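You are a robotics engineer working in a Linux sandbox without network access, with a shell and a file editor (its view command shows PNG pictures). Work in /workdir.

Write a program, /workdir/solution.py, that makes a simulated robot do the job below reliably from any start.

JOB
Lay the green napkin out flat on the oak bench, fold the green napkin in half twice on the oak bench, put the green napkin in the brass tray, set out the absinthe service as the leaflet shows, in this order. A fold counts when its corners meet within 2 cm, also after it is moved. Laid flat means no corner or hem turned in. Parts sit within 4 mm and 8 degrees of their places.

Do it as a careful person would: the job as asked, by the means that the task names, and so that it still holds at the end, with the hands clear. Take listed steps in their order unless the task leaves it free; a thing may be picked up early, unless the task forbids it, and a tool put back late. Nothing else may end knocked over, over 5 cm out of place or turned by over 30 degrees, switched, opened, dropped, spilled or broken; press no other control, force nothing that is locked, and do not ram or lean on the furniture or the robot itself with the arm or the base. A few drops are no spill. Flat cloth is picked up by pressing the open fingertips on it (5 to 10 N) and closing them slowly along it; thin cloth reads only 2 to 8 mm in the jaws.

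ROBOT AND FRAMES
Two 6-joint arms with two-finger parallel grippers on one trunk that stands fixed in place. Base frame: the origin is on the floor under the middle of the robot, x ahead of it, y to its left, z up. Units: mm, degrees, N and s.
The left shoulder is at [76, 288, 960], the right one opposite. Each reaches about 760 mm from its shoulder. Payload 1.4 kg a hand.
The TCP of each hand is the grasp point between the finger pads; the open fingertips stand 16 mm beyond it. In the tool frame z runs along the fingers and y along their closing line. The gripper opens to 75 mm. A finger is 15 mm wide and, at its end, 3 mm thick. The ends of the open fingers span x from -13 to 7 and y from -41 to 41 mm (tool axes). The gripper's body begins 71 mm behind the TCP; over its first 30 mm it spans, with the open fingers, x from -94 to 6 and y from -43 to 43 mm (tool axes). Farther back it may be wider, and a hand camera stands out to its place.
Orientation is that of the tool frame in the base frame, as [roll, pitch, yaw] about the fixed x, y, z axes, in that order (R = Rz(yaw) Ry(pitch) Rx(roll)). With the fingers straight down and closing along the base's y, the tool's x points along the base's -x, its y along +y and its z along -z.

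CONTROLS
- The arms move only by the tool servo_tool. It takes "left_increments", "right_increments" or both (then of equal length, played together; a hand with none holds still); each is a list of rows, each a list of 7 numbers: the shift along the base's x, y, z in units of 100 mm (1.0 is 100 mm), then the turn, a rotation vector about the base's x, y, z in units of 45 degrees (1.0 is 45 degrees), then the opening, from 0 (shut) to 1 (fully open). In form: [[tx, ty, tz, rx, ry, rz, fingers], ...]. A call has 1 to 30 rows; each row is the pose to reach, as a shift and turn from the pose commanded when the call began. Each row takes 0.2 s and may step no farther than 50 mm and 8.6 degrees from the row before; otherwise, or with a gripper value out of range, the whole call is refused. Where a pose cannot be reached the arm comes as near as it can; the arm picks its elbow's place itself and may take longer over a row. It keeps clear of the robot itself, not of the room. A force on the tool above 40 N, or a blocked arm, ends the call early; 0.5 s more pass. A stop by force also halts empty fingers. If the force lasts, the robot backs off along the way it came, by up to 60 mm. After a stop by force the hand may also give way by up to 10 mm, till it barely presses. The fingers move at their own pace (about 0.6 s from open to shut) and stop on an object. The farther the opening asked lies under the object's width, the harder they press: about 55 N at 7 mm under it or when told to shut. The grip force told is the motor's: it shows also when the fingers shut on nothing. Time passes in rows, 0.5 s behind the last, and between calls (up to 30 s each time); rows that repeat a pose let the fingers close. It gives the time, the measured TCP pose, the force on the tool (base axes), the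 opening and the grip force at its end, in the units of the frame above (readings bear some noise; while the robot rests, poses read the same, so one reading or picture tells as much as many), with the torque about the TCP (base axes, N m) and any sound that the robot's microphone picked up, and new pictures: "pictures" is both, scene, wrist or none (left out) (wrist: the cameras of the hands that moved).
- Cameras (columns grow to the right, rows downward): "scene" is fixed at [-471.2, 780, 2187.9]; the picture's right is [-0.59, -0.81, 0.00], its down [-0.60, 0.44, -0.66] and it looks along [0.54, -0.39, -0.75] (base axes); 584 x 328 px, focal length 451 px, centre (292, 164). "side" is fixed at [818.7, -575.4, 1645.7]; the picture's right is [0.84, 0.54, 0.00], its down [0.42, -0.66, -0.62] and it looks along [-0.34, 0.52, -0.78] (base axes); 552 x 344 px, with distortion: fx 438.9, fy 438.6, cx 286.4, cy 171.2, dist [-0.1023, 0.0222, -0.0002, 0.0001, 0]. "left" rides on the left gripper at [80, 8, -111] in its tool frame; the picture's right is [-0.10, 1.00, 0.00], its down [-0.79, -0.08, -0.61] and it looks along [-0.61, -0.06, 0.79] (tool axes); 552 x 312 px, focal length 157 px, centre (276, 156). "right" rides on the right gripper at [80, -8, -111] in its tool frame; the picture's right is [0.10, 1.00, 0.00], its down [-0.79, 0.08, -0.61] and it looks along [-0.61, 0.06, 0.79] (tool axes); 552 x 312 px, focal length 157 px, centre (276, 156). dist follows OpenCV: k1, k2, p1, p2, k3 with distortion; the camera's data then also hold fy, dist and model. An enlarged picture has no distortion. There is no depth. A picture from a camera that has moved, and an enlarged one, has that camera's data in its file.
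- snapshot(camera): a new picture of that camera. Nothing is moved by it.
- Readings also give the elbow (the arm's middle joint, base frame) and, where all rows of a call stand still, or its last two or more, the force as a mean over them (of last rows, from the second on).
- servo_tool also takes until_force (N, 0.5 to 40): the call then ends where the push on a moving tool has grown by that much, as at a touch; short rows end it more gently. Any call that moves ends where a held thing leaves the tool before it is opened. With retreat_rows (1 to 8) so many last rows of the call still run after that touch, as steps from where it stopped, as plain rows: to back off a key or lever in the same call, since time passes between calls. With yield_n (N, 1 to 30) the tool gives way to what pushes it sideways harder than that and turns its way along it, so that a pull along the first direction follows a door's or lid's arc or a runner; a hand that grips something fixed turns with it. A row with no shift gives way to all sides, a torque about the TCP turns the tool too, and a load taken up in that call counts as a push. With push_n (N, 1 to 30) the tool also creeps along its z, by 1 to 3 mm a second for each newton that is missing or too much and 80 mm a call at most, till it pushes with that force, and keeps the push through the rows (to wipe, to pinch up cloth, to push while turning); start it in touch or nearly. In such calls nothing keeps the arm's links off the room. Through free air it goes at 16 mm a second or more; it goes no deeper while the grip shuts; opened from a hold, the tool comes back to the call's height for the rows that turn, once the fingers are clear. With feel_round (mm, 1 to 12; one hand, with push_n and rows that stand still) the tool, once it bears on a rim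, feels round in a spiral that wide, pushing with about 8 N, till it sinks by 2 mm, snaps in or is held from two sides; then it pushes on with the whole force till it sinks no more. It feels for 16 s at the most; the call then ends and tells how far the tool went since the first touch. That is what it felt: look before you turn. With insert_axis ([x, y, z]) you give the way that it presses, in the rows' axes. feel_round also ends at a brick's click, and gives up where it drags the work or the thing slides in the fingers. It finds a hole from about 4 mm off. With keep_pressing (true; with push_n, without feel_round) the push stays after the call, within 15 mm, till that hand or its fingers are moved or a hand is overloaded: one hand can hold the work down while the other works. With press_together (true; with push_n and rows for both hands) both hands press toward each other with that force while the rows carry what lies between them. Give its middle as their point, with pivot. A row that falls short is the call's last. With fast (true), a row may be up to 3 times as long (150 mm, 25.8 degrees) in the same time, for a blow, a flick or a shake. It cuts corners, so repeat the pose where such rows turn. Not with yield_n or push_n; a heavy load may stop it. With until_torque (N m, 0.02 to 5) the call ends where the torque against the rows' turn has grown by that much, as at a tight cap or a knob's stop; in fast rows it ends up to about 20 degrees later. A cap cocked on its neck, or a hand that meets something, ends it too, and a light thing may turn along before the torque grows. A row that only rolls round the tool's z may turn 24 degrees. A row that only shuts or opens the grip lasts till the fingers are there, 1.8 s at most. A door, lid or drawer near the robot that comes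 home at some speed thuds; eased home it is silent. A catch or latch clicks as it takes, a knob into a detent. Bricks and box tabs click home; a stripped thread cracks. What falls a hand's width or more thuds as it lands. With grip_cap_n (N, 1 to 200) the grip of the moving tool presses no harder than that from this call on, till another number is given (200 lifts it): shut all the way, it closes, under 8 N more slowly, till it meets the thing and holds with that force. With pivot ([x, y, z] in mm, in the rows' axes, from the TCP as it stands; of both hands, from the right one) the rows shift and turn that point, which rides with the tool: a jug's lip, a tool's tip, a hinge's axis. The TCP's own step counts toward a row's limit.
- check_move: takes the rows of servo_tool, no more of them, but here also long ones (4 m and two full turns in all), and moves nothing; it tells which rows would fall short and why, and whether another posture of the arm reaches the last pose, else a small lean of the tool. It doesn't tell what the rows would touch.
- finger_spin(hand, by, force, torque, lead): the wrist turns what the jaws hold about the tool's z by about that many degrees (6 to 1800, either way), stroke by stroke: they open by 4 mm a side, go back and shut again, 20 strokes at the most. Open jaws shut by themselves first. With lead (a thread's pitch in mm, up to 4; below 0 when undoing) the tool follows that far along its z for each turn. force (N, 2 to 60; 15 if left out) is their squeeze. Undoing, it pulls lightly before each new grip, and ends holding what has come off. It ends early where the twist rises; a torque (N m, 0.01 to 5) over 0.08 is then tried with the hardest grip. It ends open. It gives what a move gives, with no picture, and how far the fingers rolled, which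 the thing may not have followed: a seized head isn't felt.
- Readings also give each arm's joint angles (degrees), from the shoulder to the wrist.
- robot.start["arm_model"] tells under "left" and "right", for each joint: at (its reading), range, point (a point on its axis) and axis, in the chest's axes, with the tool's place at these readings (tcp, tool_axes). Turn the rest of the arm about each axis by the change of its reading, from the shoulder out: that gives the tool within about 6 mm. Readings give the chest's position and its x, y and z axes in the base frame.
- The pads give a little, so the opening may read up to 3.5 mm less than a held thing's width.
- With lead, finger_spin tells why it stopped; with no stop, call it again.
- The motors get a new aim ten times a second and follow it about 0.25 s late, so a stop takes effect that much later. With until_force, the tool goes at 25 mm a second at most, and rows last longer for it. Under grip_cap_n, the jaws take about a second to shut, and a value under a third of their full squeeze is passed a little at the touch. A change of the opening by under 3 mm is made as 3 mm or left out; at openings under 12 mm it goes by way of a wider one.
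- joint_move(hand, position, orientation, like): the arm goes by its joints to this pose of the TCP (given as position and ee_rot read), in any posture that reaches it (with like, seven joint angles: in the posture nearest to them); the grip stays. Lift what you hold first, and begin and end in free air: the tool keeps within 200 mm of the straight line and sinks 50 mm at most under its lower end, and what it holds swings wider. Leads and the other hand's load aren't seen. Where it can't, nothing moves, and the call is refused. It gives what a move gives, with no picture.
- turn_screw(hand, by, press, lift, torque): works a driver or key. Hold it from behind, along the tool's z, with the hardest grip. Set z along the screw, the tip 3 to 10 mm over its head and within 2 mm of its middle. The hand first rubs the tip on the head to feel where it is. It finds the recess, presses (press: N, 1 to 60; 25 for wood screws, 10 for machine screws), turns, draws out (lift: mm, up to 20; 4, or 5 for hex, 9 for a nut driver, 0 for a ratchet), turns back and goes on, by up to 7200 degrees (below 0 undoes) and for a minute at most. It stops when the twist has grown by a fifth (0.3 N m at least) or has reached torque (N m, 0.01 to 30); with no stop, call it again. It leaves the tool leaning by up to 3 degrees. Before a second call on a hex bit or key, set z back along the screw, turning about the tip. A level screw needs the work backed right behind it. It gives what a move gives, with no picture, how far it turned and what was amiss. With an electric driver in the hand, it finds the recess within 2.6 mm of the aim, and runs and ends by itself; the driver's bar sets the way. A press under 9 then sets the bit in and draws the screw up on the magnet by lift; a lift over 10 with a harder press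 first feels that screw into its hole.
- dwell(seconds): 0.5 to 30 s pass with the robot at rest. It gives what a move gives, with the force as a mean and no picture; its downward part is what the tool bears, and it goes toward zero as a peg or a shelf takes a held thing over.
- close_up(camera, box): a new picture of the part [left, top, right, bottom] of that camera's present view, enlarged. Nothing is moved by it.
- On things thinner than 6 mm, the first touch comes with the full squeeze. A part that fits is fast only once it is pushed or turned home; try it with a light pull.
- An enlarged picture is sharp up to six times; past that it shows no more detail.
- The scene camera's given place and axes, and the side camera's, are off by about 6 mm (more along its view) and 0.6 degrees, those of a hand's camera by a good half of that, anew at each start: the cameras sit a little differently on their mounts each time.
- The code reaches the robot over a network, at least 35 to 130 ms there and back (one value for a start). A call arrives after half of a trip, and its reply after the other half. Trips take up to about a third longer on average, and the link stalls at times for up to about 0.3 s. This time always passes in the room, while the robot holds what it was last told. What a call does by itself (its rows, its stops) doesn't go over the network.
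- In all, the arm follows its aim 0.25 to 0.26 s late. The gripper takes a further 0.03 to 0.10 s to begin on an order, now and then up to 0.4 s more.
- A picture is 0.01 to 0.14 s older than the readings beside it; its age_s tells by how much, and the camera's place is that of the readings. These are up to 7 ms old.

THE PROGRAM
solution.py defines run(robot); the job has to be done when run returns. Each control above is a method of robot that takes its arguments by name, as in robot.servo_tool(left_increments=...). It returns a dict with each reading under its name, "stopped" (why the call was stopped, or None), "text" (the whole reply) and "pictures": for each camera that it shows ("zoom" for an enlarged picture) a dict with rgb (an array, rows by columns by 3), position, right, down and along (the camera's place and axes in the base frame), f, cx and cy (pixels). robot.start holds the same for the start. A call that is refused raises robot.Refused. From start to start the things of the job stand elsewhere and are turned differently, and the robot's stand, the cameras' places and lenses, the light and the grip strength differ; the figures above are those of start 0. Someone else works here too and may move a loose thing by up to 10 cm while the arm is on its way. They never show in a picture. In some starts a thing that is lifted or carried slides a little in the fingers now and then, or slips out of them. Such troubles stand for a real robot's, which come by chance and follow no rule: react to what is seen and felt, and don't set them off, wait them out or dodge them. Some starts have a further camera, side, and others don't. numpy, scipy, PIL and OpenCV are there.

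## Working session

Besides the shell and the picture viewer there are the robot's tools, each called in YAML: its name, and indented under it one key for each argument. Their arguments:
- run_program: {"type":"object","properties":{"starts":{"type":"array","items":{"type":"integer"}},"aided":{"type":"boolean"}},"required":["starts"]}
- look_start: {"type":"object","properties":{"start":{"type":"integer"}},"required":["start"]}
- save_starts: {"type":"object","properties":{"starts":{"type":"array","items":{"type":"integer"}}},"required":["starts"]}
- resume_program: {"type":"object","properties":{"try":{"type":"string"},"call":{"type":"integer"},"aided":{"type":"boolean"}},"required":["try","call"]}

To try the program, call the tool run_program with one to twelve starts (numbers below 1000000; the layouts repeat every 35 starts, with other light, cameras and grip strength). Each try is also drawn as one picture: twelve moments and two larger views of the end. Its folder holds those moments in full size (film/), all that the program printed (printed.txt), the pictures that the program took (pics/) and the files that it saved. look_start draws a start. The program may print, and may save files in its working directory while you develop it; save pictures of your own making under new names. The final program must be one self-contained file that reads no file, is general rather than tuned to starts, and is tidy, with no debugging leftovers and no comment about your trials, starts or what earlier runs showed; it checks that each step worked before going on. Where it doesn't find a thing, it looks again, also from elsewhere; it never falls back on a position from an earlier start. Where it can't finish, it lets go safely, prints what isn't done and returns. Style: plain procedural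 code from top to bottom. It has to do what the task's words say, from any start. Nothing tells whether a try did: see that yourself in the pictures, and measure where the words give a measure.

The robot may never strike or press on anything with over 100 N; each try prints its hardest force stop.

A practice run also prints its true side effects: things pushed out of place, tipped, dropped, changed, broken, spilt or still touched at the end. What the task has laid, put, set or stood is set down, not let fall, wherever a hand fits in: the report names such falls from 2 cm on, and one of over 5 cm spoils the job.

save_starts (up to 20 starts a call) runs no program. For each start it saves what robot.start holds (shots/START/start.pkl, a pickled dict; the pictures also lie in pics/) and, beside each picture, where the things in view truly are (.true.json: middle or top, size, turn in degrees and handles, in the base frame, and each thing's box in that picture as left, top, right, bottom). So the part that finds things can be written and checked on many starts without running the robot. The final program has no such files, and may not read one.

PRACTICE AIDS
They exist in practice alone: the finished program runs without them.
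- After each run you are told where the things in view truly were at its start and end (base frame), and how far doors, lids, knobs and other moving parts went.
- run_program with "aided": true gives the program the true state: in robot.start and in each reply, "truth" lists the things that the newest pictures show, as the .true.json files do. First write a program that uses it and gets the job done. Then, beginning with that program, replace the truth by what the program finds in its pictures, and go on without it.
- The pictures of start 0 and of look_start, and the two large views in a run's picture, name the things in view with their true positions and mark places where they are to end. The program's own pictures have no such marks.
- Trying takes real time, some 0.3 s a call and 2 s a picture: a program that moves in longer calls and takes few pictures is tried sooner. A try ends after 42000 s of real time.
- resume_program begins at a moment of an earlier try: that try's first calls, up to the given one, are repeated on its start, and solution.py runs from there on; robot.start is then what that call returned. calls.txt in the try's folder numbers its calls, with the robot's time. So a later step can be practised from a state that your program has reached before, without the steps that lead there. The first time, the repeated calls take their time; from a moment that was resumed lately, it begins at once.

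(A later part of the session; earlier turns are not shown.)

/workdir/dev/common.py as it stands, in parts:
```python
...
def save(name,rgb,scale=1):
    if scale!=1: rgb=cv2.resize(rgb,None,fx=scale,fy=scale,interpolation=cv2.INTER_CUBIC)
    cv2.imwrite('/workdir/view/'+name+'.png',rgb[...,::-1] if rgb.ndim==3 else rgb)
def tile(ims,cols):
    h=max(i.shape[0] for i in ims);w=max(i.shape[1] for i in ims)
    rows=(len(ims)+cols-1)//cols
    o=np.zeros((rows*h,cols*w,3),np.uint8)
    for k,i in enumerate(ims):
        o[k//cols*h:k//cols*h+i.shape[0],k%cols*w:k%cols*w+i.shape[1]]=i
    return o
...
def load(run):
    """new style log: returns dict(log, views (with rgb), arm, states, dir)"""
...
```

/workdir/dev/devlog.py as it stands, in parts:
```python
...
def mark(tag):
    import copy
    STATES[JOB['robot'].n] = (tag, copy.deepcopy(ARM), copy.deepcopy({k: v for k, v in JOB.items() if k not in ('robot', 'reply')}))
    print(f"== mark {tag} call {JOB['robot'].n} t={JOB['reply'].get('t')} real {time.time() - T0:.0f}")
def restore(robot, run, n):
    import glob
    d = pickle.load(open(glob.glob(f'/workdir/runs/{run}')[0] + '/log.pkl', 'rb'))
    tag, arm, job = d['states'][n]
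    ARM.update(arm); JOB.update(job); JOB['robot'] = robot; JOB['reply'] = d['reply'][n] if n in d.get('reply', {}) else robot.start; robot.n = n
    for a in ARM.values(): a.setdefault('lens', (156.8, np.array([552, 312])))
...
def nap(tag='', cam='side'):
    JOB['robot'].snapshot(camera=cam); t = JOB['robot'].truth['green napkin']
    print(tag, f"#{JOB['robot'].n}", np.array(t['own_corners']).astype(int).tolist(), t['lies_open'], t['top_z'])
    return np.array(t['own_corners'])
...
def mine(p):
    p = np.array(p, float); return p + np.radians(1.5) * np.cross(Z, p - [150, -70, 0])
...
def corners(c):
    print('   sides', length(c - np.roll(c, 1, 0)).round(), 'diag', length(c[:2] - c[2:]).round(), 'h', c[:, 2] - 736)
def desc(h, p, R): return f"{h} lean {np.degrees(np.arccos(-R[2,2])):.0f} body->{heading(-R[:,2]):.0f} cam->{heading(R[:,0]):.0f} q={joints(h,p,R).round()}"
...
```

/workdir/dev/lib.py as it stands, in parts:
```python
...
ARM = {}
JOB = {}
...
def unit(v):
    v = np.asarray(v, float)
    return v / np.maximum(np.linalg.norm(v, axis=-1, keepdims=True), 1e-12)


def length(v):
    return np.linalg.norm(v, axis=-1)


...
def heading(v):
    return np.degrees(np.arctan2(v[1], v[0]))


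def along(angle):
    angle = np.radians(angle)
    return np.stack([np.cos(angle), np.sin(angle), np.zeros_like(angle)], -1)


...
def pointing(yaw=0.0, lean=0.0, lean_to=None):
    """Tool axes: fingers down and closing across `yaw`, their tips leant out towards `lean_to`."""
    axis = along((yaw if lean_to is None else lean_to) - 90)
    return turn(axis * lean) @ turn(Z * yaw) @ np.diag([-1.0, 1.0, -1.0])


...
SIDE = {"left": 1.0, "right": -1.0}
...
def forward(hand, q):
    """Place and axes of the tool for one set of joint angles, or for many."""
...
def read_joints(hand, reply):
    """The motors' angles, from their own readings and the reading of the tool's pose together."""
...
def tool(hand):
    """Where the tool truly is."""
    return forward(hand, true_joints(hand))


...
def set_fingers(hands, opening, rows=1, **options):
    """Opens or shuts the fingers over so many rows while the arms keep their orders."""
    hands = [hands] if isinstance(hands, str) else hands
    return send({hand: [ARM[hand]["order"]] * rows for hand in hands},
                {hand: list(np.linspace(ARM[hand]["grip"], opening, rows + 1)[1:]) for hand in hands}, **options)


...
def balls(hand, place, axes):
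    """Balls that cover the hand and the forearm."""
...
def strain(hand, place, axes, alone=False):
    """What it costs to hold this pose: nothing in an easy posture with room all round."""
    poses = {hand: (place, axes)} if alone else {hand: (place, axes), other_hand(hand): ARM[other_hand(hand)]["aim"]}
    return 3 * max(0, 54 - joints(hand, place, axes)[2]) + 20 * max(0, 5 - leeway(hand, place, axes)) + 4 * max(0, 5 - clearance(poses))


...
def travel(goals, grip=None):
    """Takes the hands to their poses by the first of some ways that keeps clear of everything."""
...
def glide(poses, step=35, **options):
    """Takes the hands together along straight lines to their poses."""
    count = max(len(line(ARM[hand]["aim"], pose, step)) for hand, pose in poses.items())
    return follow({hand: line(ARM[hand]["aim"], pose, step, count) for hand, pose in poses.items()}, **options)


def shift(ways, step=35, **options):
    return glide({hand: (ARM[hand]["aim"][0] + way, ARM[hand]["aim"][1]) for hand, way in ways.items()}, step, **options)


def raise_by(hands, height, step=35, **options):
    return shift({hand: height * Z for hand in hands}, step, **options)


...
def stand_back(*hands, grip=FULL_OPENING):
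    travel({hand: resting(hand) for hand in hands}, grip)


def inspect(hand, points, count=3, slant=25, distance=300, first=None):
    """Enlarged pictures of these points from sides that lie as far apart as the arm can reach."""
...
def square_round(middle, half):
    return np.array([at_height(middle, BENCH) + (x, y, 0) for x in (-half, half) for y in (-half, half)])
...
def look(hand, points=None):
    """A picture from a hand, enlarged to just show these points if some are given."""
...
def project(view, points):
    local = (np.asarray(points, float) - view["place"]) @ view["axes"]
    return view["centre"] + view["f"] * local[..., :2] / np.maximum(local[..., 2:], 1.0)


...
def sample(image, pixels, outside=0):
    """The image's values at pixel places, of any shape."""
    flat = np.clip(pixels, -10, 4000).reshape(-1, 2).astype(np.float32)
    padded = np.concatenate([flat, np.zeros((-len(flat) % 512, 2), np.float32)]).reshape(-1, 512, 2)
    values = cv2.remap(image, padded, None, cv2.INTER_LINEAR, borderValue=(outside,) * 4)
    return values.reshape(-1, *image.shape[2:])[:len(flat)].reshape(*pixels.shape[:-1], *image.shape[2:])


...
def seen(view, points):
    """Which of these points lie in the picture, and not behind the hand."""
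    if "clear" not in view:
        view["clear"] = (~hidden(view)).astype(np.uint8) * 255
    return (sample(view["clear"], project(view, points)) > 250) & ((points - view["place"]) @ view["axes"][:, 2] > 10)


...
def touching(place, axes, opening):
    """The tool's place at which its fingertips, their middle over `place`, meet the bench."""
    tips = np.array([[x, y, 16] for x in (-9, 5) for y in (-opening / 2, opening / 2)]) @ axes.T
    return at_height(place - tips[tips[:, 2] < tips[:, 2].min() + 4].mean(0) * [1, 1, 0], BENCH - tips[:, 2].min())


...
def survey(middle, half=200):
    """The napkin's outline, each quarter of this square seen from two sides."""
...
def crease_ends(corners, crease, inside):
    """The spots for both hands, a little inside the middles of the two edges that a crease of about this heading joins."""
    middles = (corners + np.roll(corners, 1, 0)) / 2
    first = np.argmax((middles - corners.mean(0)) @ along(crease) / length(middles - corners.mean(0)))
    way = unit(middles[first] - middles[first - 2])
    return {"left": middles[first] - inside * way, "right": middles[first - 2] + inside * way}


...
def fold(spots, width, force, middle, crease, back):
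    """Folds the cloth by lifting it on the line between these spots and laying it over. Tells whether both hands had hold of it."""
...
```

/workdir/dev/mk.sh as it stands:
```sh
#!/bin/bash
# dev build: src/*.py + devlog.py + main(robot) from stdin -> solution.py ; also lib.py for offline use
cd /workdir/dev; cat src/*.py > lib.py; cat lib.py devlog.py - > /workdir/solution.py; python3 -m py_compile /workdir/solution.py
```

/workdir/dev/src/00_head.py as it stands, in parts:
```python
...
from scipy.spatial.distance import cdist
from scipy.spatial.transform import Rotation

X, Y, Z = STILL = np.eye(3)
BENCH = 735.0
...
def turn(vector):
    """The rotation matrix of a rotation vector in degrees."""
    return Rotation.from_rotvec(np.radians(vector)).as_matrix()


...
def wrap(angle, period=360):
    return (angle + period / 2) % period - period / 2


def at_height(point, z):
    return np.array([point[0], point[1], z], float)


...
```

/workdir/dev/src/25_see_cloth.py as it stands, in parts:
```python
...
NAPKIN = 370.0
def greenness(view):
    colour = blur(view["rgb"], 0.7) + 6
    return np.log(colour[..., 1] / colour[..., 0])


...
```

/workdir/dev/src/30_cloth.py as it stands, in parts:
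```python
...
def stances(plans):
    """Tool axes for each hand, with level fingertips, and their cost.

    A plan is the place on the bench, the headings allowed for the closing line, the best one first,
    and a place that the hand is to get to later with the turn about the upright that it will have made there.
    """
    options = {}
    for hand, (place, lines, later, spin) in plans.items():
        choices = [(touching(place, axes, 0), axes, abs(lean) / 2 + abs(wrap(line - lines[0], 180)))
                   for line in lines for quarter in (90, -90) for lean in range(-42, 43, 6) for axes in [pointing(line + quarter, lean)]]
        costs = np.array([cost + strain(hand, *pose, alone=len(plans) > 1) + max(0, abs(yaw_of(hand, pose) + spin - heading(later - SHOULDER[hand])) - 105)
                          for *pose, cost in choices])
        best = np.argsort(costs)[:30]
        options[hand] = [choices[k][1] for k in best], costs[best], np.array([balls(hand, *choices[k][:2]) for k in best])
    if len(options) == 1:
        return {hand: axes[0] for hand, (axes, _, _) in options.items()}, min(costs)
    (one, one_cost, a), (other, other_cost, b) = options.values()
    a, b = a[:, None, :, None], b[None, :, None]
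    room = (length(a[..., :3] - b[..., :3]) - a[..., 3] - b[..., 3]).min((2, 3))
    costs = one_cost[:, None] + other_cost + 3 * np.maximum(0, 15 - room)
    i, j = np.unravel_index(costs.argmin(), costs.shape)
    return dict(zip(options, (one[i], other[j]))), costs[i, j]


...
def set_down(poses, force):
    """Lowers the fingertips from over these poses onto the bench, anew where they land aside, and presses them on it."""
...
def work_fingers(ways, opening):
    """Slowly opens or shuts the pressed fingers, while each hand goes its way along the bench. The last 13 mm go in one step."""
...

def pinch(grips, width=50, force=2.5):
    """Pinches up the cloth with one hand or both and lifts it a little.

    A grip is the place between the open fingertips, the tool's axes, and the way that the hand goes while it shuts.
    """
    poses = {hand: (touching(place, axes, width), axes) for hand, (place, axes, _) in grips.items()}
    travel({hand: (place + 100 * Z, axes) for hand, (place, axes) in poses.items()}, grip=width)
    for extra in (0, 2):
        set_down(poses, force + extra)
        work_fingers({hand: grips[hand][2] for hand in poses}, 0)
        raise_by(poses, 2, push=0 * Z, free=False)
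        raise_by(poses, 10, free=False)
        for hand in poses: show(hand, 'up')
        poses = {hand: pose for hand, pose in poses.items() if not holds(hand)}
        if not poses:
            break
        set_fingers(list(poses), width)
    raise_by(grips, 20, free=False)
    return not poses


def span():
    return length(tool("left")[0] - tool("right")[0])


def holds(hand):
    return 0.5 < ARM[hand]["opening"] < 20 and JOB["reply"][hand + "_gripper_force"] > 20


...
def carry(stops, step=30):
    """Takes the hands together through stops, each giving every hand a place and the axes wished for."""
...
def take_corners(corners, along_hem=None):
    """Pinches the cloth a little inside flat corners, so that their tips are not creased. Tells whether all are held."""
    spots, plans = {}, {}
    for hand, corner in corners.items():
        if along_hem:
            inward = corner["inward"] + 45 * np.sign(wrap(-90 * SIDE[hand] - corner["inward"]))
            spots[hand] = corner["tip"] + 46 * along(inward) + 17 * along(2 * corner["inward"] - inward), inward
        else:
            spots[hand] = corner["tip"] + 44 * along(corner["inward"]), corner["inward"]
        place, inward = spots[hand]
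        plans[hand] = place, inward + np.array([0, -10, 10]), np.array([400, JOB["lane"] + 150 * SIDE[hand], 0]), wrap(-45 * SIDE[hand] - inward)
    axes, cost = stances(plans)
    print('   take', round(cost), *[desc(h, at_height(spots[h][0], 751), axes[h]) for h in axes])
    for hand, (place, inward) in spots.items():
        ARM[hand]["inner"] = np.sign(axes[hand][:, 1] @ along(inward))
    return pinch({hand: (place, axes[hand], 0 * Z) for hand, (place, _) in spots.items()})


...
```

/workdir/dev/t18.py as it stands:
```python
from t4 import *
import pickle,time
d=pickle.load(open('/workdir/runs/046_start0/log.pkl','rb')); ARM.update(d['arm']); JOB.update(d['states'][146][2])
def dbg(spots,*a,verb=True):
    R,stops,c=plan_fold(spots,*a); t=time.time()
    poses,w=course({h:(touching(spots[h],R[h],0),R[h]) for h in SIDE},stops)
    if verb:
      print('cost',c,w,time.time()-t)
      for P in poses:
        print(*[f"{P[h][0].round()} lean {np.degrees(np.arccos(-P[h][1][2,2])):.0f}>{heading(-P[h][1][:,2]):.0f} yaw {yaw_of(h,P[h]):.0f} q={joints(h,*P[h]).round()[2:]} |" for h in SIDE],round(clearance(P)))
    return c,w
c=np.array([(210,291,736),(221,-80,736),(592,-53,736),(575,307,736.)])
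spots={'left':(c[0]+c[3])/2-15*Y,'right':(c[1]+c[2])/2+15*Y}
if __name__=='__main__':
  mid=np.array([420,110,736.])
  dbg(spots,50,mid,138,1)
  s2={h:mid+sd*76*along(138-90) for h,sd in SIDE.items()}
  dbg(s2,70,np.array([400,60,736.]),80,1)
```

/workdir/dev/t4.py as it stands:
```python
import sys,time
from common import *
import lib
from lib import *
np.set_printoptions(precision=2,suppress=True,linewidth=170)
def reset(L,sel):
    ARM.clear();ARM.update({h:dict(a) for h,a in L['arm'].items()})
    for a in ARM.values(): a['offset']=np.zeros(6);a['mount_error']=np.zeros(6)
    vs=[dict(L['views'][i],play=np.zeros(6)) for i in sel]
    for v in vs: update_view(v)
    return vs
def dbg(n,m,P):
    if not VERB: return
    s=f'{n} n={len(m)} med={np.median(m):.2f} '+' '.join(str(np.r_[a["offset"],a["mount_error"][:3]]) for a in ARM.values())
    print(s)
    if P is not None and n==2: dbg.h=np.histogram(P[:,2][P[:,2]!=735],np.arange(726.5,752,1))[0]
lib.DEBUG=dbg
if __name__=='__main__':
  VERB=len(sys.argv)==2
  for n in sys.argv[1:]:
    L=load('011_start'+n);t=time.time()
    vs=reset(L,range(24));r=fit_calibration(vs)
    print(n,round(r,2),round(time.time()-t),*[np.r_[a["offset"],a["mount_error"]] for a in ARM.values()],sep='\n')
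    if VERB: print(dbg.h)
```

```bash
cd /workdir; ls runs | tail -12; cat runs/050_start0/printed.txt | head -40; python3 - <<'E'
import json
d=json.load(open('/workdir/shots/0/pics/000_scene.true.json')) if __import__('os').path.exists('/workdir/shots/0/pics/000_scene.true.json') else None
import glob
print(glob.glob('/workdir/shots/0/*'), glob.glob('/workdir/shots/0/pics/*'))
if d:
    for t in (d if isinstance(d,list) else d.get('things', d)):
        print(t)
E
```

```text
045_start0
046_start0
047_start0
048_start0
049_start0
050_start0
051_start0
052_start0
053_start0
054_start0
055_start0
056_start0
   fold 6 left lean 0 body->-180 cam->92 q=[ 10.  35. 117.  29.  90. -78.] right lean 6 body->92 cam->-88 q=[ 42.  58.  73.  53.  95. -50.]
up #173 t=419.3 left p=[393.  284.6 763.6] miss=[ 0.2 -1.6  0.6] r=0.4 F=[-0.2, 0.7, -1.4] open=1.8 gf=55.2
up #173 t=419.3 right p=[404.4 -53.5 760.3] miss=[-1.2 -1.9 -3.6] r=0.5 F=[0.0, 0.2, -1.2] open=2.0 gf=55.9
   carry cost 7.0
hang #176 [[364, 313, 756], [645, 68, 763], [655, 68, 776], [373, 309, 758]] 0.11 945.0
== mark hang call 176 t=428.0 real 76
   carry cost 2.8
down #178 [[358, 314, 736], [629, 57, 737], [628, 45, 738], [364, 310, 736]] 0.5 765.0
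== mark down call 178 t=432.8 real 96
strip #182 [[358, 314, 736], [629, 57, 737], [628, 46, 737], [364, 310, 736]] 0.51 749.0
   sides [  7. 373.  11. 373.] diag [380. 366.] h [0. 1. 1. 0.]
== mark strip call 203 t=496.6 real 154
['/workdir/shots/0/start.pkl', '/workdir/shots/0/pics'] ['/workdir/shots/0/pics/000_scene.png', '/workdir/shots/0/pics/000_left.json', '/workdir/shots/0/pics/000_left.png', '/workdir/shots/0/pics/000_side.true.json', '/workdir/shots/0/pics/000_scene.json', '/workdir/shots/0/pics/000_scene.true.json', '/workdir/shots/0/pics/000_right.true.json', '/workdir/shots/0/pics/000_right.png', '/workdir/shots/0/pics/000_left.true.json', '/workdir/shots/0/pics/000_side.json', '/workdir/shots/0/pics/000_right.json', '/workdir/shots/0/pics/000_side.png']
{'name': 'green napkin', 'centre': [499.0, 104.0, 758.0], 'corners': [[466.0, 238.0, 746.0], [427.0, 36.0, 747.0], [541.0, 16.0, 765.0], [537.0, 234.0, 747.0]], 'top_z': 806.0, 'own_corners': [[436.0, 115.0, 736.0], [488.0, -4.0, 736.0], [492.0, 109.0, 806.0], [510.0, 226.0, 736.0]], 'lies_open': 0.18, 'box': [248, 160, 298, 199]}
{'name': 'oak bench', 'top': [587.0, 220.0, 735.0], 'size': [1290.0, 800.0], 'yaw': -90.0}
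{'name': 'linen tray', 'top': [439.0, 413.0, 739.0], 'size': [236.0, 236.0], 'yaw': -93.0}
{'name': 'walnut serving plank', 'centre': [515.0, -259.0, 766.0], 'size': [230.0, 80.0, 45.0], 'yaw': -91.0, 'tilt': 0, 'foot_top_z': [744.0, 789.0], 'box': [326, 122, 368, 156]}
{'name': 'reservoir glass', 'centre': [247.0, -173.0, 789.0], 'size': [57.0, 57.0, 90.0], 'yaw': 176.0, 'tilt': 0, 'foot_top_z': [744.0, 834.0], 'box': [364, 168, 380, 191]}
{'name': 'small carafe', 'centre': [411.0, -188.0, 800.0], 'size': [52.0, 52.0, 112.0], 'yaw': -63.0, 'tilt': 0, 'foot_top_z': [744.0, 856.0], 'box': [340, 140, 354, 164]}
{'name': 'absinthe miniature', 'centre': [394.0, -285.0, 784.0], 'size': [30.0, 30.0, 80.0], 'yaw': -148.0, 'tilt': 0, 'foot_top_z': [744.0, 824.0], 'box': [362, 139, 371, 156]}
{'name': 'dripper bowl', 'centre': [282.0, -248.0, 756.0], 'size': [58.0, 55.0, 24.0], 'yaw': -173.0, 'tilt': 0, 'foot_top_z': [744.0, 768.0], 'box': [371, 164, 385, 177]}
{'name': 'absinthe sugar cube', 'centre': [304.0, -149.0, 752.0], 'size': [16.0, 16.0, 16.0], 'yaw': -151.0, 'tilt': 0, 'foot_top_z': [744.0, 760.0]}
{'name': 'carafe stopper', 'centre': [294.0, -391.0, 759.0], 'size': [28.0, 28.0, 31.0], 'yaw': 71.0, 'tilt': 0, 'foot_top_z': [744.0, 775.0], 'box': [397, 150, 404, 158]}
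{'name': 'stirrer', 'centre': [369.0, -371.0, 803.0], 'size': [13.0, 12.0, 119.0], 'yaw': -91.0, 'tilt': 2, 'foot_top_z': [744.0, 863.0]}
{'name': 'absinthe board', 'centre': [401.0, -258.0, 753.0], 'size': [270.0, 330.0, 36.0], 'yaw': -91.0, 'tilt': 0, 'foot_top_z': [735.0, 771.0], 'box': [326, 122, 409, 195]}
{'name': 'brass tray', 'centre': [439.0, 413.0, 746.0], 'size': [250.0, 250.0, 22.0], 'yaw': -93.0, 'tilt': 0, 'foot_top_z': [735.0, 757.0], 'box': [179, 190, 265, 265]}
```

```bash
cd /workdir/dev; cat > t19.py <<'E'
from t18 import *
def st(plans,leans):
    options={}
    for hand,(place,line) in plans.items():
        ch=[(touching(place,axes,0),axes,abs(lean)/4) for q in (90,-90) for lean in leans[hand] for axes in [pointing(line+q,lean)]]
        costs=np.array([c+strain(hand,*p,alone=True) for *p,c in ch]);b=np.argsort(costs)[:30]
        options[hand]=[ch[k][1] for k in b],costs[b],np.array([balls(hand,*ch[k][:2]) for k in b])
    (one,oc,a),(ot,otc,b)=options.values()
    a,b=a[:,None,:,None],b[None,:,None]
    room=(length(a[...,:3]-b[...,:3])-a[...,3]-b[...,3]).min((2,3))
    costs=oc[:,None]+otc+3*np.maximum(0,15-room);i,j=np.unravel_index(costs.argmin(),costs.shape)
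    return one[i],ot[j],costs[i,j]
D=lambda R:f"lean {np.degrees(np.arccos(-R[2,2])):.0f} body {heading(-R[:,2]):.0f} cam {heading(R[:,0]):.0f}"
for mid in ((400,115),(420,125),(430,150)):
  mid=np.array([*mid,736.])
  for cr in (138,150,165,180):
    c1=dbg(spots,50,mid,cr,1,verb=False)
    s2={'left':mid+88*along(cr-90),'right':mid-76*along(cr-90)}
    a,b,c=st({h:(s2[h],cr) for h in SIDE},{'left':[-30,-24,-18,-12,12,18,24,30],'right':range(-42,43,6)})
    print(mid[:2],cr,np.round(c1),'| L',D(a),'| R',D(b),round(c))
E
python3 t19.py
```

```text
[400. 115.] 138 [ 5. 21.] | L lean 12 body 48 cam -132 | R lean 12 body -132 cam -132 6
[400. 115.] 150 [17. 33.] | L lean 12 body 60 cam -120 | R lean 12 body -120 cam -120 6
[400. 115.] 165 [31. 65.] | L lean 12 body 75 cam -105 | R lean 12 body -105 cam -105 6
[400. 115.] 180 [43. 43.] | L lean 12 body 90 cam -90 | R lean 12 body -90 cam -90 6
[420. 125.] 138 [ 5. 12.] | L lean 12 body 48 cam -132 | R lean 12 body -132 cam -132 6
[420. 125.] 150 [17. 16.] | L lean 12 body 60 cam -120 | R lean 12 body -120 cam -120 6
[420. 125.] 165 [31. 13.] | L lean 12 body 75 cam -105 | R lean 12 body -105 cam -105 6
[420. 125.] 180 [44. 41.] | L lean 12 body 90 cam -90 | R lean 12 body -90 cam -90 6
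[430. 150.] 138 [ 3. 10.] | L lean 12 body 48 cam -132 | R lean 12 body -132 cam -132 6
[430. 150.] 150 [15. 14.] | L lean 12 body 60 cam -120 | R lean 12 body -120 cam -120 6
[430. 150.] 165 [29. 90.] | L lean 12 body 75 cam -105 | R lean 12 body -105 cam -105 6
[430. 150.] 180 [ 42. 646.] | L lean 12 body 90 cam 90 | R lean 18 body -90 cam -90 8
```

```bash
cd /workdir/dev; ./mk.sh <<'E'
def main(robot):
    restore(robot, '048_start0', 166)
    c = np.array([k['tip'] if isinstance(k, dict) else k for k in JOB['cs']]); c = c[np.argsort([heading(p - c.mean(0)) for p in c])]; print(c)
    mid = np.array([410, 118, 736.])
    spots = crease_ends(c, 90, 15); u = unit(np.cross(spots['left'] - spots['right'], Z))
    assert fold({h: p + 4 * u for h, p in spots.items()}, 50, 2.5, mid, 138, 1)
    t = nap('strip'); corners(t)
    stand_back('right')
    for p in (mine(t[0]), mine(t[1]), mine(t[0] + t[1]) / 2):
        inspect('left', square_round(p, 40), 2, 35, 200)
    JOB['shape'] = survey(mid, 200); mark('strip')
E
```

```text
(no output)
```

resume_program:
  try: "048_start0"
  call: 166
  aided: true

```text
start 0: the program ran to its end; ended at 518 s after 50 calls; force stops 0; side effects: none; picture: runs/057_start0/film.png
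truly, at the start (base frame, mm): green napkin middle [499.0, 104.0, 758.0], its own corners [[436.0, 115.0, 736.0], [488.0, -4.0, 736.0], [492.0, 109.0, 806.0], [510.0, 226.0, 736.0]], 18% lying open; oak bench top [587.0, 220.0, 735.0], turned -90.0 degrees; linen tray top [439.0, 413.0, 739.0], turned -93.0 degrees; walnut serving plank middle [515.0, -259.0, 766.0], turned -91.0 degrees; reservoir glass middle [247.0, -173.0, 789.0], turned 176.0 degrees; small carafe middle [411.0, -188.0, 800.0], turned -63.0 degrees; absinthe miniature middle [394.0, -285.0, 784.0], turned -148.0 degrees; dripper bowl middle [282.0, -248.0, 756.0], turned -173.0 degrees; absinthe sugar cube middle [304.0, -149.0, 752.0], turned -151.0 degrees; carafe stopper middle [294.0, -391.0, 759.0], turned 71.0 degrees; stirrer middle [369.0, -371.0, 803.0], turned -91.0 degrees; absinthe board middle [401.0, -258.0, 753.0], turned -91.0 degrees; brass tray middle [439.0, 413.0, 746.0], turned -93.0 degrees
truly, at the end (base frame, mm): green napkin middle [425.0, 130.0, 737.0], its own corners [[336.0, 323.0, 736.0], [625.0, 88.0, 736.0], [616.0, 55.0, 738.0], [353.0, 315.0, 737.0]], 52% lying open; oak bench top [587.0, 220.0, 735.0], turned -90.0 degrees; linen tray top [399.0, 484.0, 739.0], turned -95.0 degrees; walnut serving plank middle [515.0, -259.0, 766.0], turned -91.0 degrees; reservoir glass middle [247.0, -173.0, 789.0], turned 176.0 degrees; small carafe middle [411.0, -188.0, 800.0], turned -63.0 degrees; absinthe miniature middle [394.0, -285.0, 784.0], turned -148.0 degrees; dripper bowl middle [282.0, -248.0, 756.0], turned -173.0 degrees; absinthe sugar cube middle [304.0, -149.0, 752.0], turned -151.0 degrees; carafe stopper middle [294.0, -391.0, 759.0], turned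 71.0 degrees; stirrer middle [369.0, -371.0, 803.0], turned -91.0 degrees; absinthe board middle [401.0, -258.0, 753.0], turned -91.0 degrees; brass tray middle [399.0, 484.0, 746.0], turned -95.0 degrees
[[222.42 -80.12 736.  ]
 [589.89 -52.35 736.  ]
 [573.96 304.79 736.  ]
 [210.71 293.48 736.  ]]
   fold 5 left lean 0 body->-180 cam->92 q=[ 10.  35. 116.  29.  90. -78.] right lean 6 body->92 cam->-88 q=[ 42.  58.  72.  54.  95. -50.]
   land {'left': array([0.65, 0.48, 0.  ]), 'right': array([-1.22,  0.42,  0.  ])}
   land {'right': array([ 0.49, -1.27,  0.  ])}
up #175 t=423.5 left p=[397.4 285.5 762.7] miss=[ 0.6 -0.8 -0.3] r=0.4 F=[0.5, -0.3, -1.2] open=1.8 gf=54.2
up #175 t=423.5 right p=[408.8 -52.7 761.3] miss=[-1.6 -1.  -2.5] r=0.5 F=[0.4, 0.1, -1.6] open=1.8 gf=55.0
   carry cost 6.5
hang #178 [[341, 315, 758], [626, 79, 740], [662, 96, 781], [363, 309, 757]] 0.12 944.0
== mark hang call 178 t=432.1 real 122
   carry cost 12.4
down #180 [[336, 323, 736], [625, 84, 736], [616, 50, 738], [353, 314, 737]] 0.51 765.0
== mark down call 180 t=436.9 real 154
strip #184 [[336, 323, 736], [625, 84, 736], [616, 50, 738], [353, 315, 737]] 0.52 751.0
   sides [ 19. 375.  35. 373.] diag [391. 357.] h [0. 0. 2. 1.]
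== mark strip call 216 t=517.4 real 271
```

```bash
cd /workdir/dev; cat plog.py; python3 plog.py 057_start0 right 167 176;  python3 plog.py 057_start0 left 167 176; python3 plog.py 050_start0 right 167 174; python3 plog.py 050_start0 left 167 174
```

```text
import sys,pickle,glob,numpy as np
from lib import *
np.set_printoptions(precision=1,suppress=True,linewidth=170)
run,h,a,b=sys.argv[1],sys.argv[2],int(sys.argv[3]),int(sys.argv[4])
d=pickle.load(open(glob.glob(f'/workdir/runs/{run}*')[0]+'/log.pkl','rb'))
ARM.update(d['arm'])
for i,(name,kw,r,p) in enumerate(d['log']):
    if a<=i<=b and h+'_position' in r:
        q=read_joints(h,r)+ARM[h]['offset']; o=r.get('orders',{}).get(h)
        P,R=forward(h,q)
        print(i,name,len(kw.get(h+'_increments',[])),r['t'],P,'aim',o[2][0] if o else '', 'push',o[1] if o else '','F',r[h+'_force'],'op',r[h+'_opening'],r[h+'_gripper_force'],r.get('stopped'))
```

```bash
cd /workdir/dev; cat > plog.py <<'E'
import sys,pickle,glob,numpy as np
from lib import *
np.set_printoptions(precision=1,suppress=True,linewidth=190)
run,h,a,b=sys.argv[1],sys.argv[2],int(sys.argv[3]),int(sys.argv[4])
d=pickle.load(open(glob.glob(f'/workdir/runs/{run}*')[0]+'/log.pkl','rb'))
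ARM.update(d['arm'])
for i,(name,kw,r,p) in enumerate(d['log']):
    if a<=i<=b and h+'_position' in r and kw.get(h+'_increments'):
        q=read_joints(h,r)+ARM[h]['offset']; o=r.get('orders',{}).get(h)
        P,R=forward(h,q)
        print(i,len(kw.get(h+'_increments',[])),P,'aim',o[2][0] if o else '','tilt %.2f'%np.degrees(R[2,1]),'y->%.0f'%heading(R[:,1]),'F',r[h+'_force'],'T',r[h+'_ft_torque'],'op',r[h+'_opening'],r[h+'_gripper_force'],r.get('stopped') or '')
E
for r in 057 050; do for h in right left; do echo $r $h; python3 plog.py ${r}_start0 $h 3 9; done; done
```

```text
057 right
3 8 [410.2 -50.5 757.5] aim [409.6 -51.4 754.9] tilt -0.12 y->-178 F [0.0, -0.2, 0.9] T [-0.03, -0.02, 0.05] op 50.2 0.0 
4 6 [410.9 -52.3 767.6] aim [410.4 -51.7 766.9] tilt 0.18 y->-178 F [0.5, -0.7, -0.9] T [0.01, -0.01, -0.01] op 50.2 0.1 
5 8 [412.  -52.4 757.5] aim [410.4 -51.7 754.9] tilt -0.33 y->-178 F [-1.3, 0.4, 1.1] T [0.02, 0.05, 0.02] op 50.2 0.0 
6 6 [411.6 -51.5 756.6] aim [410.4 -51.7 751.9] tilt -0.25 y->-178 F [-1.0, -0.7, 4.7] T [-0.01, 0.06, 0.03] op 50.2 0.1 
7 14 [414.8 -49.2 756.7] aim [410.4 -51.7 751.9] tilt -0.61 y->-178 F [0.3, -0.5, 4.9] T [-0.01, 0.01, 0.01] op 1.8 55.3 
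8 6 [414.  -48.  758.5] aim [410.4 -51.7 753.9] tilt -1.23 y->-178 F [2.8, 2.4, 0.4] T [-0.01, 0.01, -0.04] op 1.8 55.2 
9 6 [410.6 -52.3 764.5] aim [410.4 -51.7 763.9] tilt 0.18 y->-178 F [0.4, 0.1, -1.6] T [0.01, -0.03, -0.05] op 1.8 55.0 
057 left
3 8 [400.1 287.2 756.4] aim [396.8 286.3 754. ] tilt 0.66 y->2 F [-0.2, -0.6, 0.1] T [0.04, 0.08, 0.0] op 50.2 0.1 
6 6 [398.3 285.3 752.8] aim [396.8 286.3 751. ] tilt 0.42 y->2 F [-0.2, -0.7, 3.6] T [-0.04, 0.02, -0.03] op 50.2 0.1 
7 14 [400.3 283.9 753. ] aim [396.8 286.3 751. ] tilt 0.54 y->2 F [-1.6, 0.8, 3.2] T [-0.01, 0.03, -0.03] op 1.8 54.7 
8 6 [397.1 288.3 754.9] aim [396.8 286.3 753. ] tilt 0.20 y->2 F [1.6, -0.7, -0.7] T [-0.03, 0.01, 0.09] op 1.8 54.9 
9 6 [399.  285.8 764.7] aim [396.8 286.3 763. ] tilt 0.38 y->3 F [0.5, -0.3, -1.2] T [0.0, -0.01, -0.01] op 1.8 54.2 
050 right
3 8 [408.8 -50.6 757.5] aim [405.6 -51.6 752.9] tilt -0.76 y->-178 F [0.5, 0.1, 1.8] T [0.03, 0.03, -0.02] op 50.2 0.0 
4 6 [407.7 -50.  756.9] aim [405.6 -51.6 751.9] tilt -0.46 y->-178 F [-0.6, -0.9, 2.6] T [0.02, 0.02, -0.02] op 50.2 0.0 
5 14 [407.3 -51.8 756.9] aim [405.6 -51.6 751.9] tilt -0.20 y->-178 F [-1.9, -1.2, 3.5] T [-0.01, -0.04, -0.04] op 2.0 54.8 
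6 6 [407.8 -50.7 758.1] aim [405.6 -51.6 753.9] tilt -0.31 y->-178 F [0.7, 1.6, 1.4] T [-0.06, -0.03, -0.03] op 2.0 54.9 
7 6 [406.4 -53.2 763.4] aim [405.6 -51.6 763.9] tilt 0.01 y->-178 F [0.0, 0.2, -1.2] T [0.02, -0.01, -0.02] op 2.0 55.9 
8 6 [405.6 -52.  784.7] aim [405.6 -51.6 783.9] tilt 0.38 y->-178 F [-0.3, 0.4, -1.3] T [0.01, -0.04, -0.03] op 2.0 55.1 
9 30 [623.5  89.  951.9] aim [622.7  89.3 946. ] tilt -45.40 y->-126 F [-2.6, -1.5, 0.5] T [-0.05, 0.07, -0.06] op 2.0 55.0 
050 left
3 8 [394.9 287.  754.1] aim [392.8 286.1 752. ] tilt 0.42 y->2 F [-0.7, 0.9, 1.3] T [-0.04, 0.03, 0.0] op 50.2 0.0 
4 6 [394.7 287.2 752.8] aim [392.8 286.1 751. ] tilt 0.50 y->3 F [-0.8, -0.7, 4.3] T [-0.02, 0.1, -0.04] op 50.2 0.0 
5 14 [397.  286.1 752.8] aim [392.8 286.1 751. ] tilt 0.64 y->2 F [-1.3, -0.8, 4.7] T [0.02, 0.02, 0.05] op 1.8 55.0 
6 6 [393.9 285.5 754.5] aim [392.8 286.1 753. ] tilt 0.39 y->2 F [1.4, -1.0, -1.3] T [0.0, -0.02, -0.01] op 1.8 55.0 
7 6 [394.5 283.4 765.5] aim [392.8 286.1 763. ] tilt 0.16 y->2 F [-0.2, 0.7, -1.4] T [0.02, -0.01, -0.03] op 1.8 55.2 
8 6 [392.4 285.2 784. ] aim [392.8 286.1 783. ] tilt 0.02 y->2 F [-0.3, 0.5, -0.9] T [-0.02, -0.04, 0.0] op 1.8 54.7 
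9 30 [376.5 315.2 947.7] aim [373.2 313.9 946. ] tilt 0.82 y->47 F [0.7, 0.2, 0.6] T [0.01, 0.03, -0.08] op 1.8 54.6 
```

```bash
cd /workdir/dev
python3 - <<'E'
import re
p='src/25_see_cloth.py'; s=open(p).read()
s+='''

def edge_distance(view, point, way, asides, near, far):
    """How far from a point the cloth's straight edge lies that way, judged on lines so far to its left; NaN if it is not seen."""
    steps = np.arange(near, far, 0.5)
    points = at_height(point, BENCH + 1) + np.asarray(asides)[:, None, None] * np.cross(Z, way) + steps[:, None] * way
    green, visible = sample(greenness(view), project(view, points)) > JOB["bench hue"] + 0.33, seen(view, points)
    edges = ndimage.binary_erosion(visible, np.ones((1, 9)))[:, 1:] & green[:, :-1] & ~ndimage.binary_closing(green, np.ones((1, 7)))[:, 1:]
    found = edges.any(1)
    if found.sum() < 4:
        return np.nan
    return theilslopes(steps[edges.argmax(1)][found], np.asarray(asides)[found], method="joint")[1]
'''
open(p,'w').write(s)
p='src/00_head.py'; s=open(p).read()
s=s.replace("from scipy.spatial.transform import Rotation\n","from scipy.spatial.transform import Rotation\nfrom scipy.stats import theilslopes\n")
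open(p,'w').write(s)
p='src/30_cloth.py'; s=open(p).read()
a=s.index('def pinch('); b=s.index('def span(')
s=s[:a]+'''def gather(poses, force):
    """Presses the open fingertips on the cloth at these poses, shuts them along it and lifts them a little."""
    set_down(poses, force)
    work_fingers({hand: 0 * Z for hand in poses}, 0)
    raise_by(poses, 2, push=0 * Z, free=False)
    raise_by(poses, 10, free=False)


def pinch(grips, width=50, force=2.5):
    """Pinches up the cloth with one hand or both. A grip is the place between the open fingertips and the tool's axes."""
    poses = {hand: (touching(place, axes, width), axes) for hand, (place, axes) in grips.items()}
    travel({hand: (place + 100 * Z, axes) for hand, (place, axes) in poses.items()}, grip=width)
    for extra in (0, 2):
        gather(poses, force + extra)
        poses = {hand: pose for hand, pose in poses.items() if not holds(hand)}
        if not poses:
            break
        set_fingers(list(poses), width)
    raise_by(grips, 20, free=False)
    return not poses


def fingertips(hand):
    place, axes = tool(hand)
    return place + axes @ [-2, 0, 16]


'''+s[b:]
s=s.replace("pinch({hand: (place, axes[hand], 0 * Z) for","pinch({hand: (place, axes[hand]) for")
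s=s.replace('''    A plan is the place on the bench, the headings allowed for the closing line, the best one first,
    and a place that the hand is to get to later with the turn about the upright that it will have made there.''','''    A plan is the place on the bench, the headings allowed for the closing line, the best one first, the least lean,
    and a place that the hand is to get to later with the turn about the upright that it will have made there.''')
s=s.replace("for hand, (place, lines, later, spin) in","for hand, (place, lines, least, later, spin) in")
s=s.replace("for lean in range(-42, 43, 6) for axes in [pointing(line + quarter, lean)]]","for lean in range(-42, 43, 6) if abs(lean) >= least\n                   for axes in [pointing(line + quarter, lean)]]")
s=s.replace("inward + np.array([0, -10, 10]), np.array","inward + np.array([0, -10, 10]), 0, np.array")
open(p,'w').write(s)
E
cat > src/35_fold.py <<'E'


# ---------------------------------------------------------------- folding

def crease_ends(corners, crease, inside):
    """The spots for both hands, a little inside the middles of the two edges that a crease of about this heading joins."""
    middles = (corners + np.roll(corners, 1, 0)) / 2
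    first = np.argmax((middles - corners.mean(0)) @ along(crease) / length(middles - corners.mean(0)))
    way = unit(middles[first] - middles[first - 2])
    return {"left": middles[first] - inside["left"] * way, "right": middles[first - 2] + inside["right"] * way}


def plan_fold(spots, width, lean, middle, crease, back):
    """The axes for the pinches of a fold, the stops of the hands after them, and the cost.

    The cloth is pinched at `spots`, hung up, and laid with its middle at `middle`, its crease along the heading `crease`
    and its free edges towards `back` (1 for the far side, -1 for the near one).
    """
    across, start = spots["left"] - spots["right"], (spots["left"] + spots["right"]) / 2
    hanging, swivel, trail = (NAPKIN - width) / 2, wrap(crease - heading(across)), back * along(crease - 90)
    end = middle - trail * (NAPKIN / 4 - width / 2)
    axes, cost = stances({hand: (spots[hand], [heading(across) + 90], lean[hand], end + side * length(across) / 2 * along(crease), swivel)
                          for hand, side in SIDE.items()})
    stops = [{hand: (at_height(place + side * length(across) / 2 * along(crease + (share - 1) * swivel), BENCH + 16 + height),
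                     turn(tilt * np.cross(trail, Z)) @ turn(share * swivel * Z) @ axes[hand]) for hand, side in SIDE.items()}
             for place, height, share, tilt in [(start, hanging + 45, 0, 0), (end + 1.15 * hanging * trail, hanging + 35, 1, 0),
                                                (end + 0.9 * hanging * trail, hanging - 20, 1, 10), (end + 0.1 * hanging * trail, 20, 1, 30), (end, 12, 1, 30)]]
    return axes, stops, cost


def round_fingers(hand, inward):
    """What a hand's camera shows of the cloth under it: how much farther it reaches ahead than back, and how far outside its hem lies."""
    view, tips, side = look(hand), fingertips(hand), SIDE[hand]
    ahead, asides = side * np.cross(Z, inward), np.arange(12, 80, 4)
    reach = [edge_distance(view, tips, way * ahead, -way * side * asides, 100, 240) for way in (1, -1)]
    hem = edge_distance(view, tips, -inward, np.r_[-asides - 30, asides + 30], -25, 50)
    print('   round', hand, np.round(reach, 1), round(hem, 1), ARM[hand]['opening'])
    return reach[0] - reach[1], hem


def take_middles(spots, axes, inside, width, longer):
    """Pinches the middles of two hems, again and again till the cloth reaches so much farther ahead of each hand than back."""
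    across = unit(spots["left"] - spots["right"])
    inward, ahead = {hand: -side * across for hand, side in SIDE.items()}, np.cross(across, Z)
    poses = {hand: (touching(spots[hand], axes[hand], width), axes[hand]) for hand in SIDE}
    travel({hand: (place + 100 * Z, axes) for hand, (place, axes) in poses.items()}, grip=width)
    for attempt in range(5):
        glide({hand: (place + 20 * Z, axes) for hand, (place, axes) in poses.items()}, grip=width + 10 * bool(attempt))
        for hand in poses:
            excess, hem = round_fingers(hand, inward[hand])
            step = np.nan_to_num((excess - longer) / 2) * ahead + np.nan_to_num(inside[hand] - hem) * inward[hand]
            poses[hand] = touching(fingertips(hand) + step, axes[hand], width), axes[hand]
        gather(poses, 2.5)
        nap('pinched'); mark('pinched')
        poses = {hand: (ARM[hand]["aim"][0] - 12 * Z, axes[hand]) for hand in SIDE
                 if not (holds(hand) and abs(round_fingers(hand, inward[hand])[0] - longer) < 5)}
        if not poses:
            return True
        set_fingers(list(poses), width + 10)
    return False


def fold(corners, line, inside, lean, width, longer, middle, crease, back):
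    """Folds the cloth by lifting it on its middle line of about that heading and laying it over. Tells whether both hands had hold of it."""
    spots = crease_ends(corners, line, inside)
    axes, stops, cost = plan_fold(spots, width, lean, middle, crease, back)
    print('   fold', round(cost), *[desc(h, at_height(spots[h], 751), axes[h]) for h in axes])
    if not take_middles(spots, axes, inside, width, -back * longer):
        return False
    carry(stops[:2], 20); nap('hang'); mark('hang')
    carry(stops[2:], 20); nap('down'); mark('down')
    shift({hand: 6 * Z for hand in SIDE}, grip=54, free=False)
    shift({hand: 35 * Z - 40 * back * along(crease - 90) for hand in SIDE}, 12, free=False)
    raise_by(SIDE, 80)
    return True
E
./mk.sh <<'E'
def main(robot):
    restore(robot, '048_start0', 166)
    c = np.array([k['tip'] if isinstance(k, dict) else k for k in JOB['cs']]); c = c[np.argsort([heading(p - c.mean(0)) for p in c])]
    mid = np.array([410, 118, 736.])
    assert fold(c, 90, dict(left=15, right=15), dict(left=0, right=0), 50, 7, mid, 138, 1)
    t = nap('strip'); corners(t)
    stand_back('right')
    for p in (mine(t[0]), mine(t[0] + t[1]) / 2):
        inspect('left', square_round(p, 40), 2, 35, 200)
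    JOB['shape'] = survey(mid, 200); mark('strip')
E
```

```text
(no output)
```

resume_program:
  try: "048_start0"
  call: 166
  aided: true

```text
start 0: the program crashed; ended at 522 s after 69 calls; force stops 0; side effects: guest napkin is still touched; picture: runs/058_start0/film.png
truly, at the start (base frame, mm): green napkin middle [499.0, 104.0, 758.0], its own corners [[436.0, 115.0, 736.0], [488.0, -4.0, 736.0], [492.0, 109.0, 806.0], [510.0, 226.0, 736.0]], 18% lying open; oak bench top [587.0, 220.0, 735.0], turned -90.0 degrees; linen tray top [439.0, 413.0, 739.0], turned -93.0 degrees; walnut serving plank middle [515.0, -259.0, 766.0], turned -91.0 degrees; reservoir glass middle [247.0, -173.0, 789.0], turned 176.0 degrees; small carafe middle [411.0, -188.0, 800.0], turned -63.0 degrees; absinthe miniature middle [394.0, -285.0, 784.0], turned -148.0 degrees; dripper bowl middle [282.0, -248.0, 756.0], turned -173.0 degrees; absinthe sugar cube middle [304.0, -149.0, 752.0], turned -151.0 degrees; carafe stopper middle [294.0, -391.0, 759.0], turned 71.0 degrees; stirrer middle [369.0, -371.0, 803.0], turned -91.0 degrees; absinthe board middle [401.0, -258.0, 753.0], turned -91.0 degrees; brass tray middle [439.0, 413.0, 746.0], turned -93.0 degrees
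truly, at the end (base frame, mm): green napkin middle [403.0, 107.0, 741.0], its own corners [[276.0, 293.0, 736.0], [311.0, -78.0, 736.0], [500.0, -85.0, 737.0], [513.0, 286.0, 736.0]], 59% lying open; oak bench top [587.0, 220.0, 735.0], turned -90.0 degrees; linen tray top [399.0, 484.0, 739.0], turned -95.0 degrees; walnut serving plank middle [515.0, -259.0, 766.0], turned -91.0 degrees; reservoir glass middle [247.0, -173.0, 789.0], turned 176.0 degrees; small carafe middle [411.0, -188.0, 800.0], turned -63.0 degrees; absinthe miniature middle [394.0, -285.0, 784.0], turned -148.0 degrees; dripper bowl middle [282.0, -248.0, 756.0], turned -173.0 degrees; absinthe sugar cube middle [304.0, -149.0, 752.0], turned -151.0 degrees; carafe stopper middle [294.0, -391.0, 759.0], turned 71.0 degrees; stirrer middle [369.0, -371.0, 803.0], turned -91.0 degrees; absinthe board middle [401.0, -258.0, 753.0], turned -91.0 degrees; brass tray middle [399.0, 484.0, 746.0], turned -95.0 degrees; small wooden bin middle [753.0, -331.0, 772.0], turned -85.0 degrees; absinthe leaflet middle [847.0, 383.0, 868.0], turned -74.0 degrees
0.  35. 117.  29.  90. -78.] right lean 6 body->92 cam->-88 q=[ 42.  58.  73.  53.  95. -50.]
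   round left [188.  183.2] 19.6 50.2
   round right [179.2 186.4] 19.0 50.2
   land {'left': array([-1.37, -0.94,  0.  ]), 'right': array([-0.1 ,  0.91,  0.  ])}
   land {'left': array([0.68, 0.23, 0.  ])}
pinched #179 [[232, 287, 736], [272, -84, 736], [577, -75, 738], [570, 297, 736]] 0.87 760.0
== mark pinched call 179 t=426.1 real 83
   round left [171.6 171.1] 14.1 1.8
   round right [168.3 141. ] 15.3 2.0
   round left [172.7 169.6] 12.0 60.3
   round right [172.  146.5] 14.2 60.3
   land {'left': array([-1.48,  0.26,  0.  ]), 'right': array([ 0.15, -0.2 ,  0.  ])}
   land {'left': array([ 1.4 , -0.24,  0.  ])}
   land {'left': array([-0.59,  0.46,  0.  ])}
pinched #196 [[289, 307, 736], [278, -65, 736], [546, -80, 737], [546, 293, 736]] 0.71 779.0
== mark pinched call 196 t=451.4 real 217
   round left [141.7 121.5] 19.1 2.2
   round right [122. 149.] 13.8 2.4
   round left [142.3 122. ] 18.7 60.3
   round right [127.7 149.5] 9.6 59.6
   land {'left': array([-0.25, -0.18,  0.  ]), 'right': array([-1.12, -1.37,  0.  ])}
pinched #209 [[275, 303, 736], [300, -68, 736], [535, -79, 737], [526, 294, 736]] 0.67 785.0
== mark pinched call 209 t=473.2 real 359
   round left [107.  149.5] 15.1 2.6
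   round left [109.1 147.4] 15.1 60.3
   round right [121.8 123.8] 16.8 59.6
   land {'left': array([-0.37, -0.36,  0.  ]), 'right': array([ 0.31, -0.3 ,  0.  ])}
pinched #221 [[286, 301, 736], [300, -69, 736], [502, -85, 737], [511, 288, 736]] 0.6 784.0
== mark pinched call 221 t=496.7 real 516
   round left [108.7 119.1] 14.4 8.6
   round right [  nan 117.7] 17.0 2.4
   round right [ nan 131.] 15.8 60.3
   land {'right': array([-0.24,  1.01,  0.  ])}
pinched #233 [[278, 294, 736], [311, -78, 736], [493, -87, 737], [512, 287, 736]] 0.58 784.0
== mark pinched call 233 t=520.1 real 691
   round left [109.6 125.7] 10.6 8.6
Traceback (most recent call last):
  File "solution.py", line 1174, in run
    main(robot)
    ~~~~^^^^^^^
  File "solution.py", line 1220, in main
    assert fold(c, 90, dict(left=15, right=15), dict(left=0, right=0), 50, 7, mid, 138, 1)
           ~~~~^^^^^^^^^^^^^^^^^^^^^^^^^^^^^^^^^^^^^^^^^^^^^^^^^^^^^^^^^^^^^^^^^^^^^^^^^^^
AssertionError
```

```bash
cd /workdir/dev; ls ../runs/058_start0/pics | grep png | head -30; cat bright.py; for h in right left; do python3 plog.py 058_start0 $h 3 16; done
```

```text
204_zoom.png
207_left.png
208_right.png
218_side.png
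219_left.png
220_right.png
223_left.png
224_right.png
236_side.png
237_left.png
238_right.png
241_left.png
242_right.png
250_side.png
251_left.png
254_left.png
255_right.png
262_side.png
263_left.png
264_right.png
268_right.png
275_side.png
276_left.png
import sys
from common import *
run=sys.argv[1];cols=int(sys.argv[2]);sc=float(sys.argv[3]);sl=sys.argv[4] if len(sys.argv)>4 else ':'
fs=eval("sorted(glob.glob(f'/workdir/runs/{run}*/pics/*zoom.png'))["+sl+"]")
ims=[cv2.imread(f)[...,::-1][:,100:452] for f in fs]
ims=[cv2.resize(np.clip(255*(im/255.)**0.55,0,255).astype(np.uint8),None,fx=sc,fy=sc) for im in ims]
save('z',tile(ims,cols))
5 6 [407.6 -53.8 768.6] aim [405.8 -53.4 766.9] tilt -0.44 y->-178 F [-0.4, -0.3, 0.9] T [0.01, 0.0, -0.02] op 50.2 0.0 
6 8 [407.6 -52.1 758.6] aim [405.8 -53.4 754.9] tilt -0.34 y->-178 F [0.6, 0.1, 1.4] T [-0.01, 0.01, 0.0] op 50.2 0.0 
9 6 [407.8 -52.4 756.7] aim [405.8 -53.4 751.9] tilt -0.38 y->-178 F [-1.7, -1.0, 4.3] T [0.04, 0.08, -0.05] op 50.2 0.1 
10 14 [409.1 -52.3 756.7] aim [405.8 -53.4 751.9] tilt -0.55 y->-178 F [-3.0, -1.5, 4.6] T [0.03, 0.02, -0.01] op 2.0 55.2 
11 6 [407.9 -53.6 757.4] aim [405.8 -53.4 753.9] tilt -0.32 y->-178 F [-0.4, 1.3, 4.1] T [0.09, -0.01, -0.01] op 2.0 54.7 
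12 6 [407.4 -53.  765. ] aim [405.8 -53.4 763.9] tilt 0.12 y->-178 F [-0.6, 0.6, -1.1] T [0.04, -0.07, 0.01] op 2.0 55.3 
16 4 [408.1 -52.6 766.2] aim [405.8 -53.4 763.9] tilt -0.07 y->-178 F [1.4, 0.6, -2.3] T [-0.02, -0.03, -0.05] op 60.3 0.1 
5 6 [402.1 290.6 768.6] aim [398.2 289.4 766. ] tilt 0.78 y->2 F [-1.1, 0.8, 1.1] T [-0.02, 0.05, 0.03] op 50.2 0.1 
6 8 [399.4 287.1 754.9] aim [398.2 289.4 754. ] tilt 0.41 y->2 F [-0.6, -0.3, 0.8] T [-0.01, 0.04, -0.03] op 50.2 0.0 
7 6 [401.6 292.5 769.2] aim [399.2 290.  766. ] tilt 0.60 y->3 F [-0.7, -0.6, -1.5] T [-0.04, -0.03, 0.02] op 50.2 0.1 
8 8 [401.5 288.3 756. ] aim [399.2 290.  754. ] tilt 0.38 y->2 F [0.6, -0.1, 1.2] T [0.0, -0.01, 0.0] op 50.2 0.1 
9 6 [399.9 289.3 752.7] aim [399.2 290.  751. ] tilt 0.28 y->2 F [-0.6, -0.3, 4.4] T [-0.01, 0.0, 0.03] op 50.2 0.0 
10 14 [402.  289.3 752.9] aim [399.2 290.  751. ] tilt 0.57 y->2 F [-2.0, 0.5, 3.6] T [-0.04, -0.03, 0.03] op 1.8 55.1 
11 6 [400.8 290.5 754.5] aim [399.2 290.  753. ] tilt 0.19 y->2 F [0.0, 0.0, -0.9] T [-0.01, -0.02, 0.03] op 1.8 55.3 
12 6 [400.7 289.6 763.7] aim [399.2 290.  763. ] tilt -0.14 y->2 F [-0.5, -0.8, -1.7] T [0.03, -0.04, 0.03] op 1.8 54.9 
16 4 [402.2 289.3 765.1] aim [399.2 290.  763. ] tilt 0.23 y->2 F [0.1, -0.2, -1.2] T [0.03, 0.0, 0.01] op 60.3 0.1 
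```

```bash
cd /workdir/dev; python3 - <<'E'
from common import *
d='/workdir/runs/058_start0/pics/'
ims=[]
for n in ('219_left','220_right','223_left','224_right','237_left','238_right'):
    im=cv2.imread(d+n+'.png')[...,::-1][60:260,76:476]
    ims.append(cv2.resize(np.clip(255*(im/255.)**0.55,0,255).astype(np.uint8),None,fx=1.4,fy=1.4,interpolation=cv2.INTER_CUBIC))
save('z',tile(ims,2))
E
```

```text
(no output)
```

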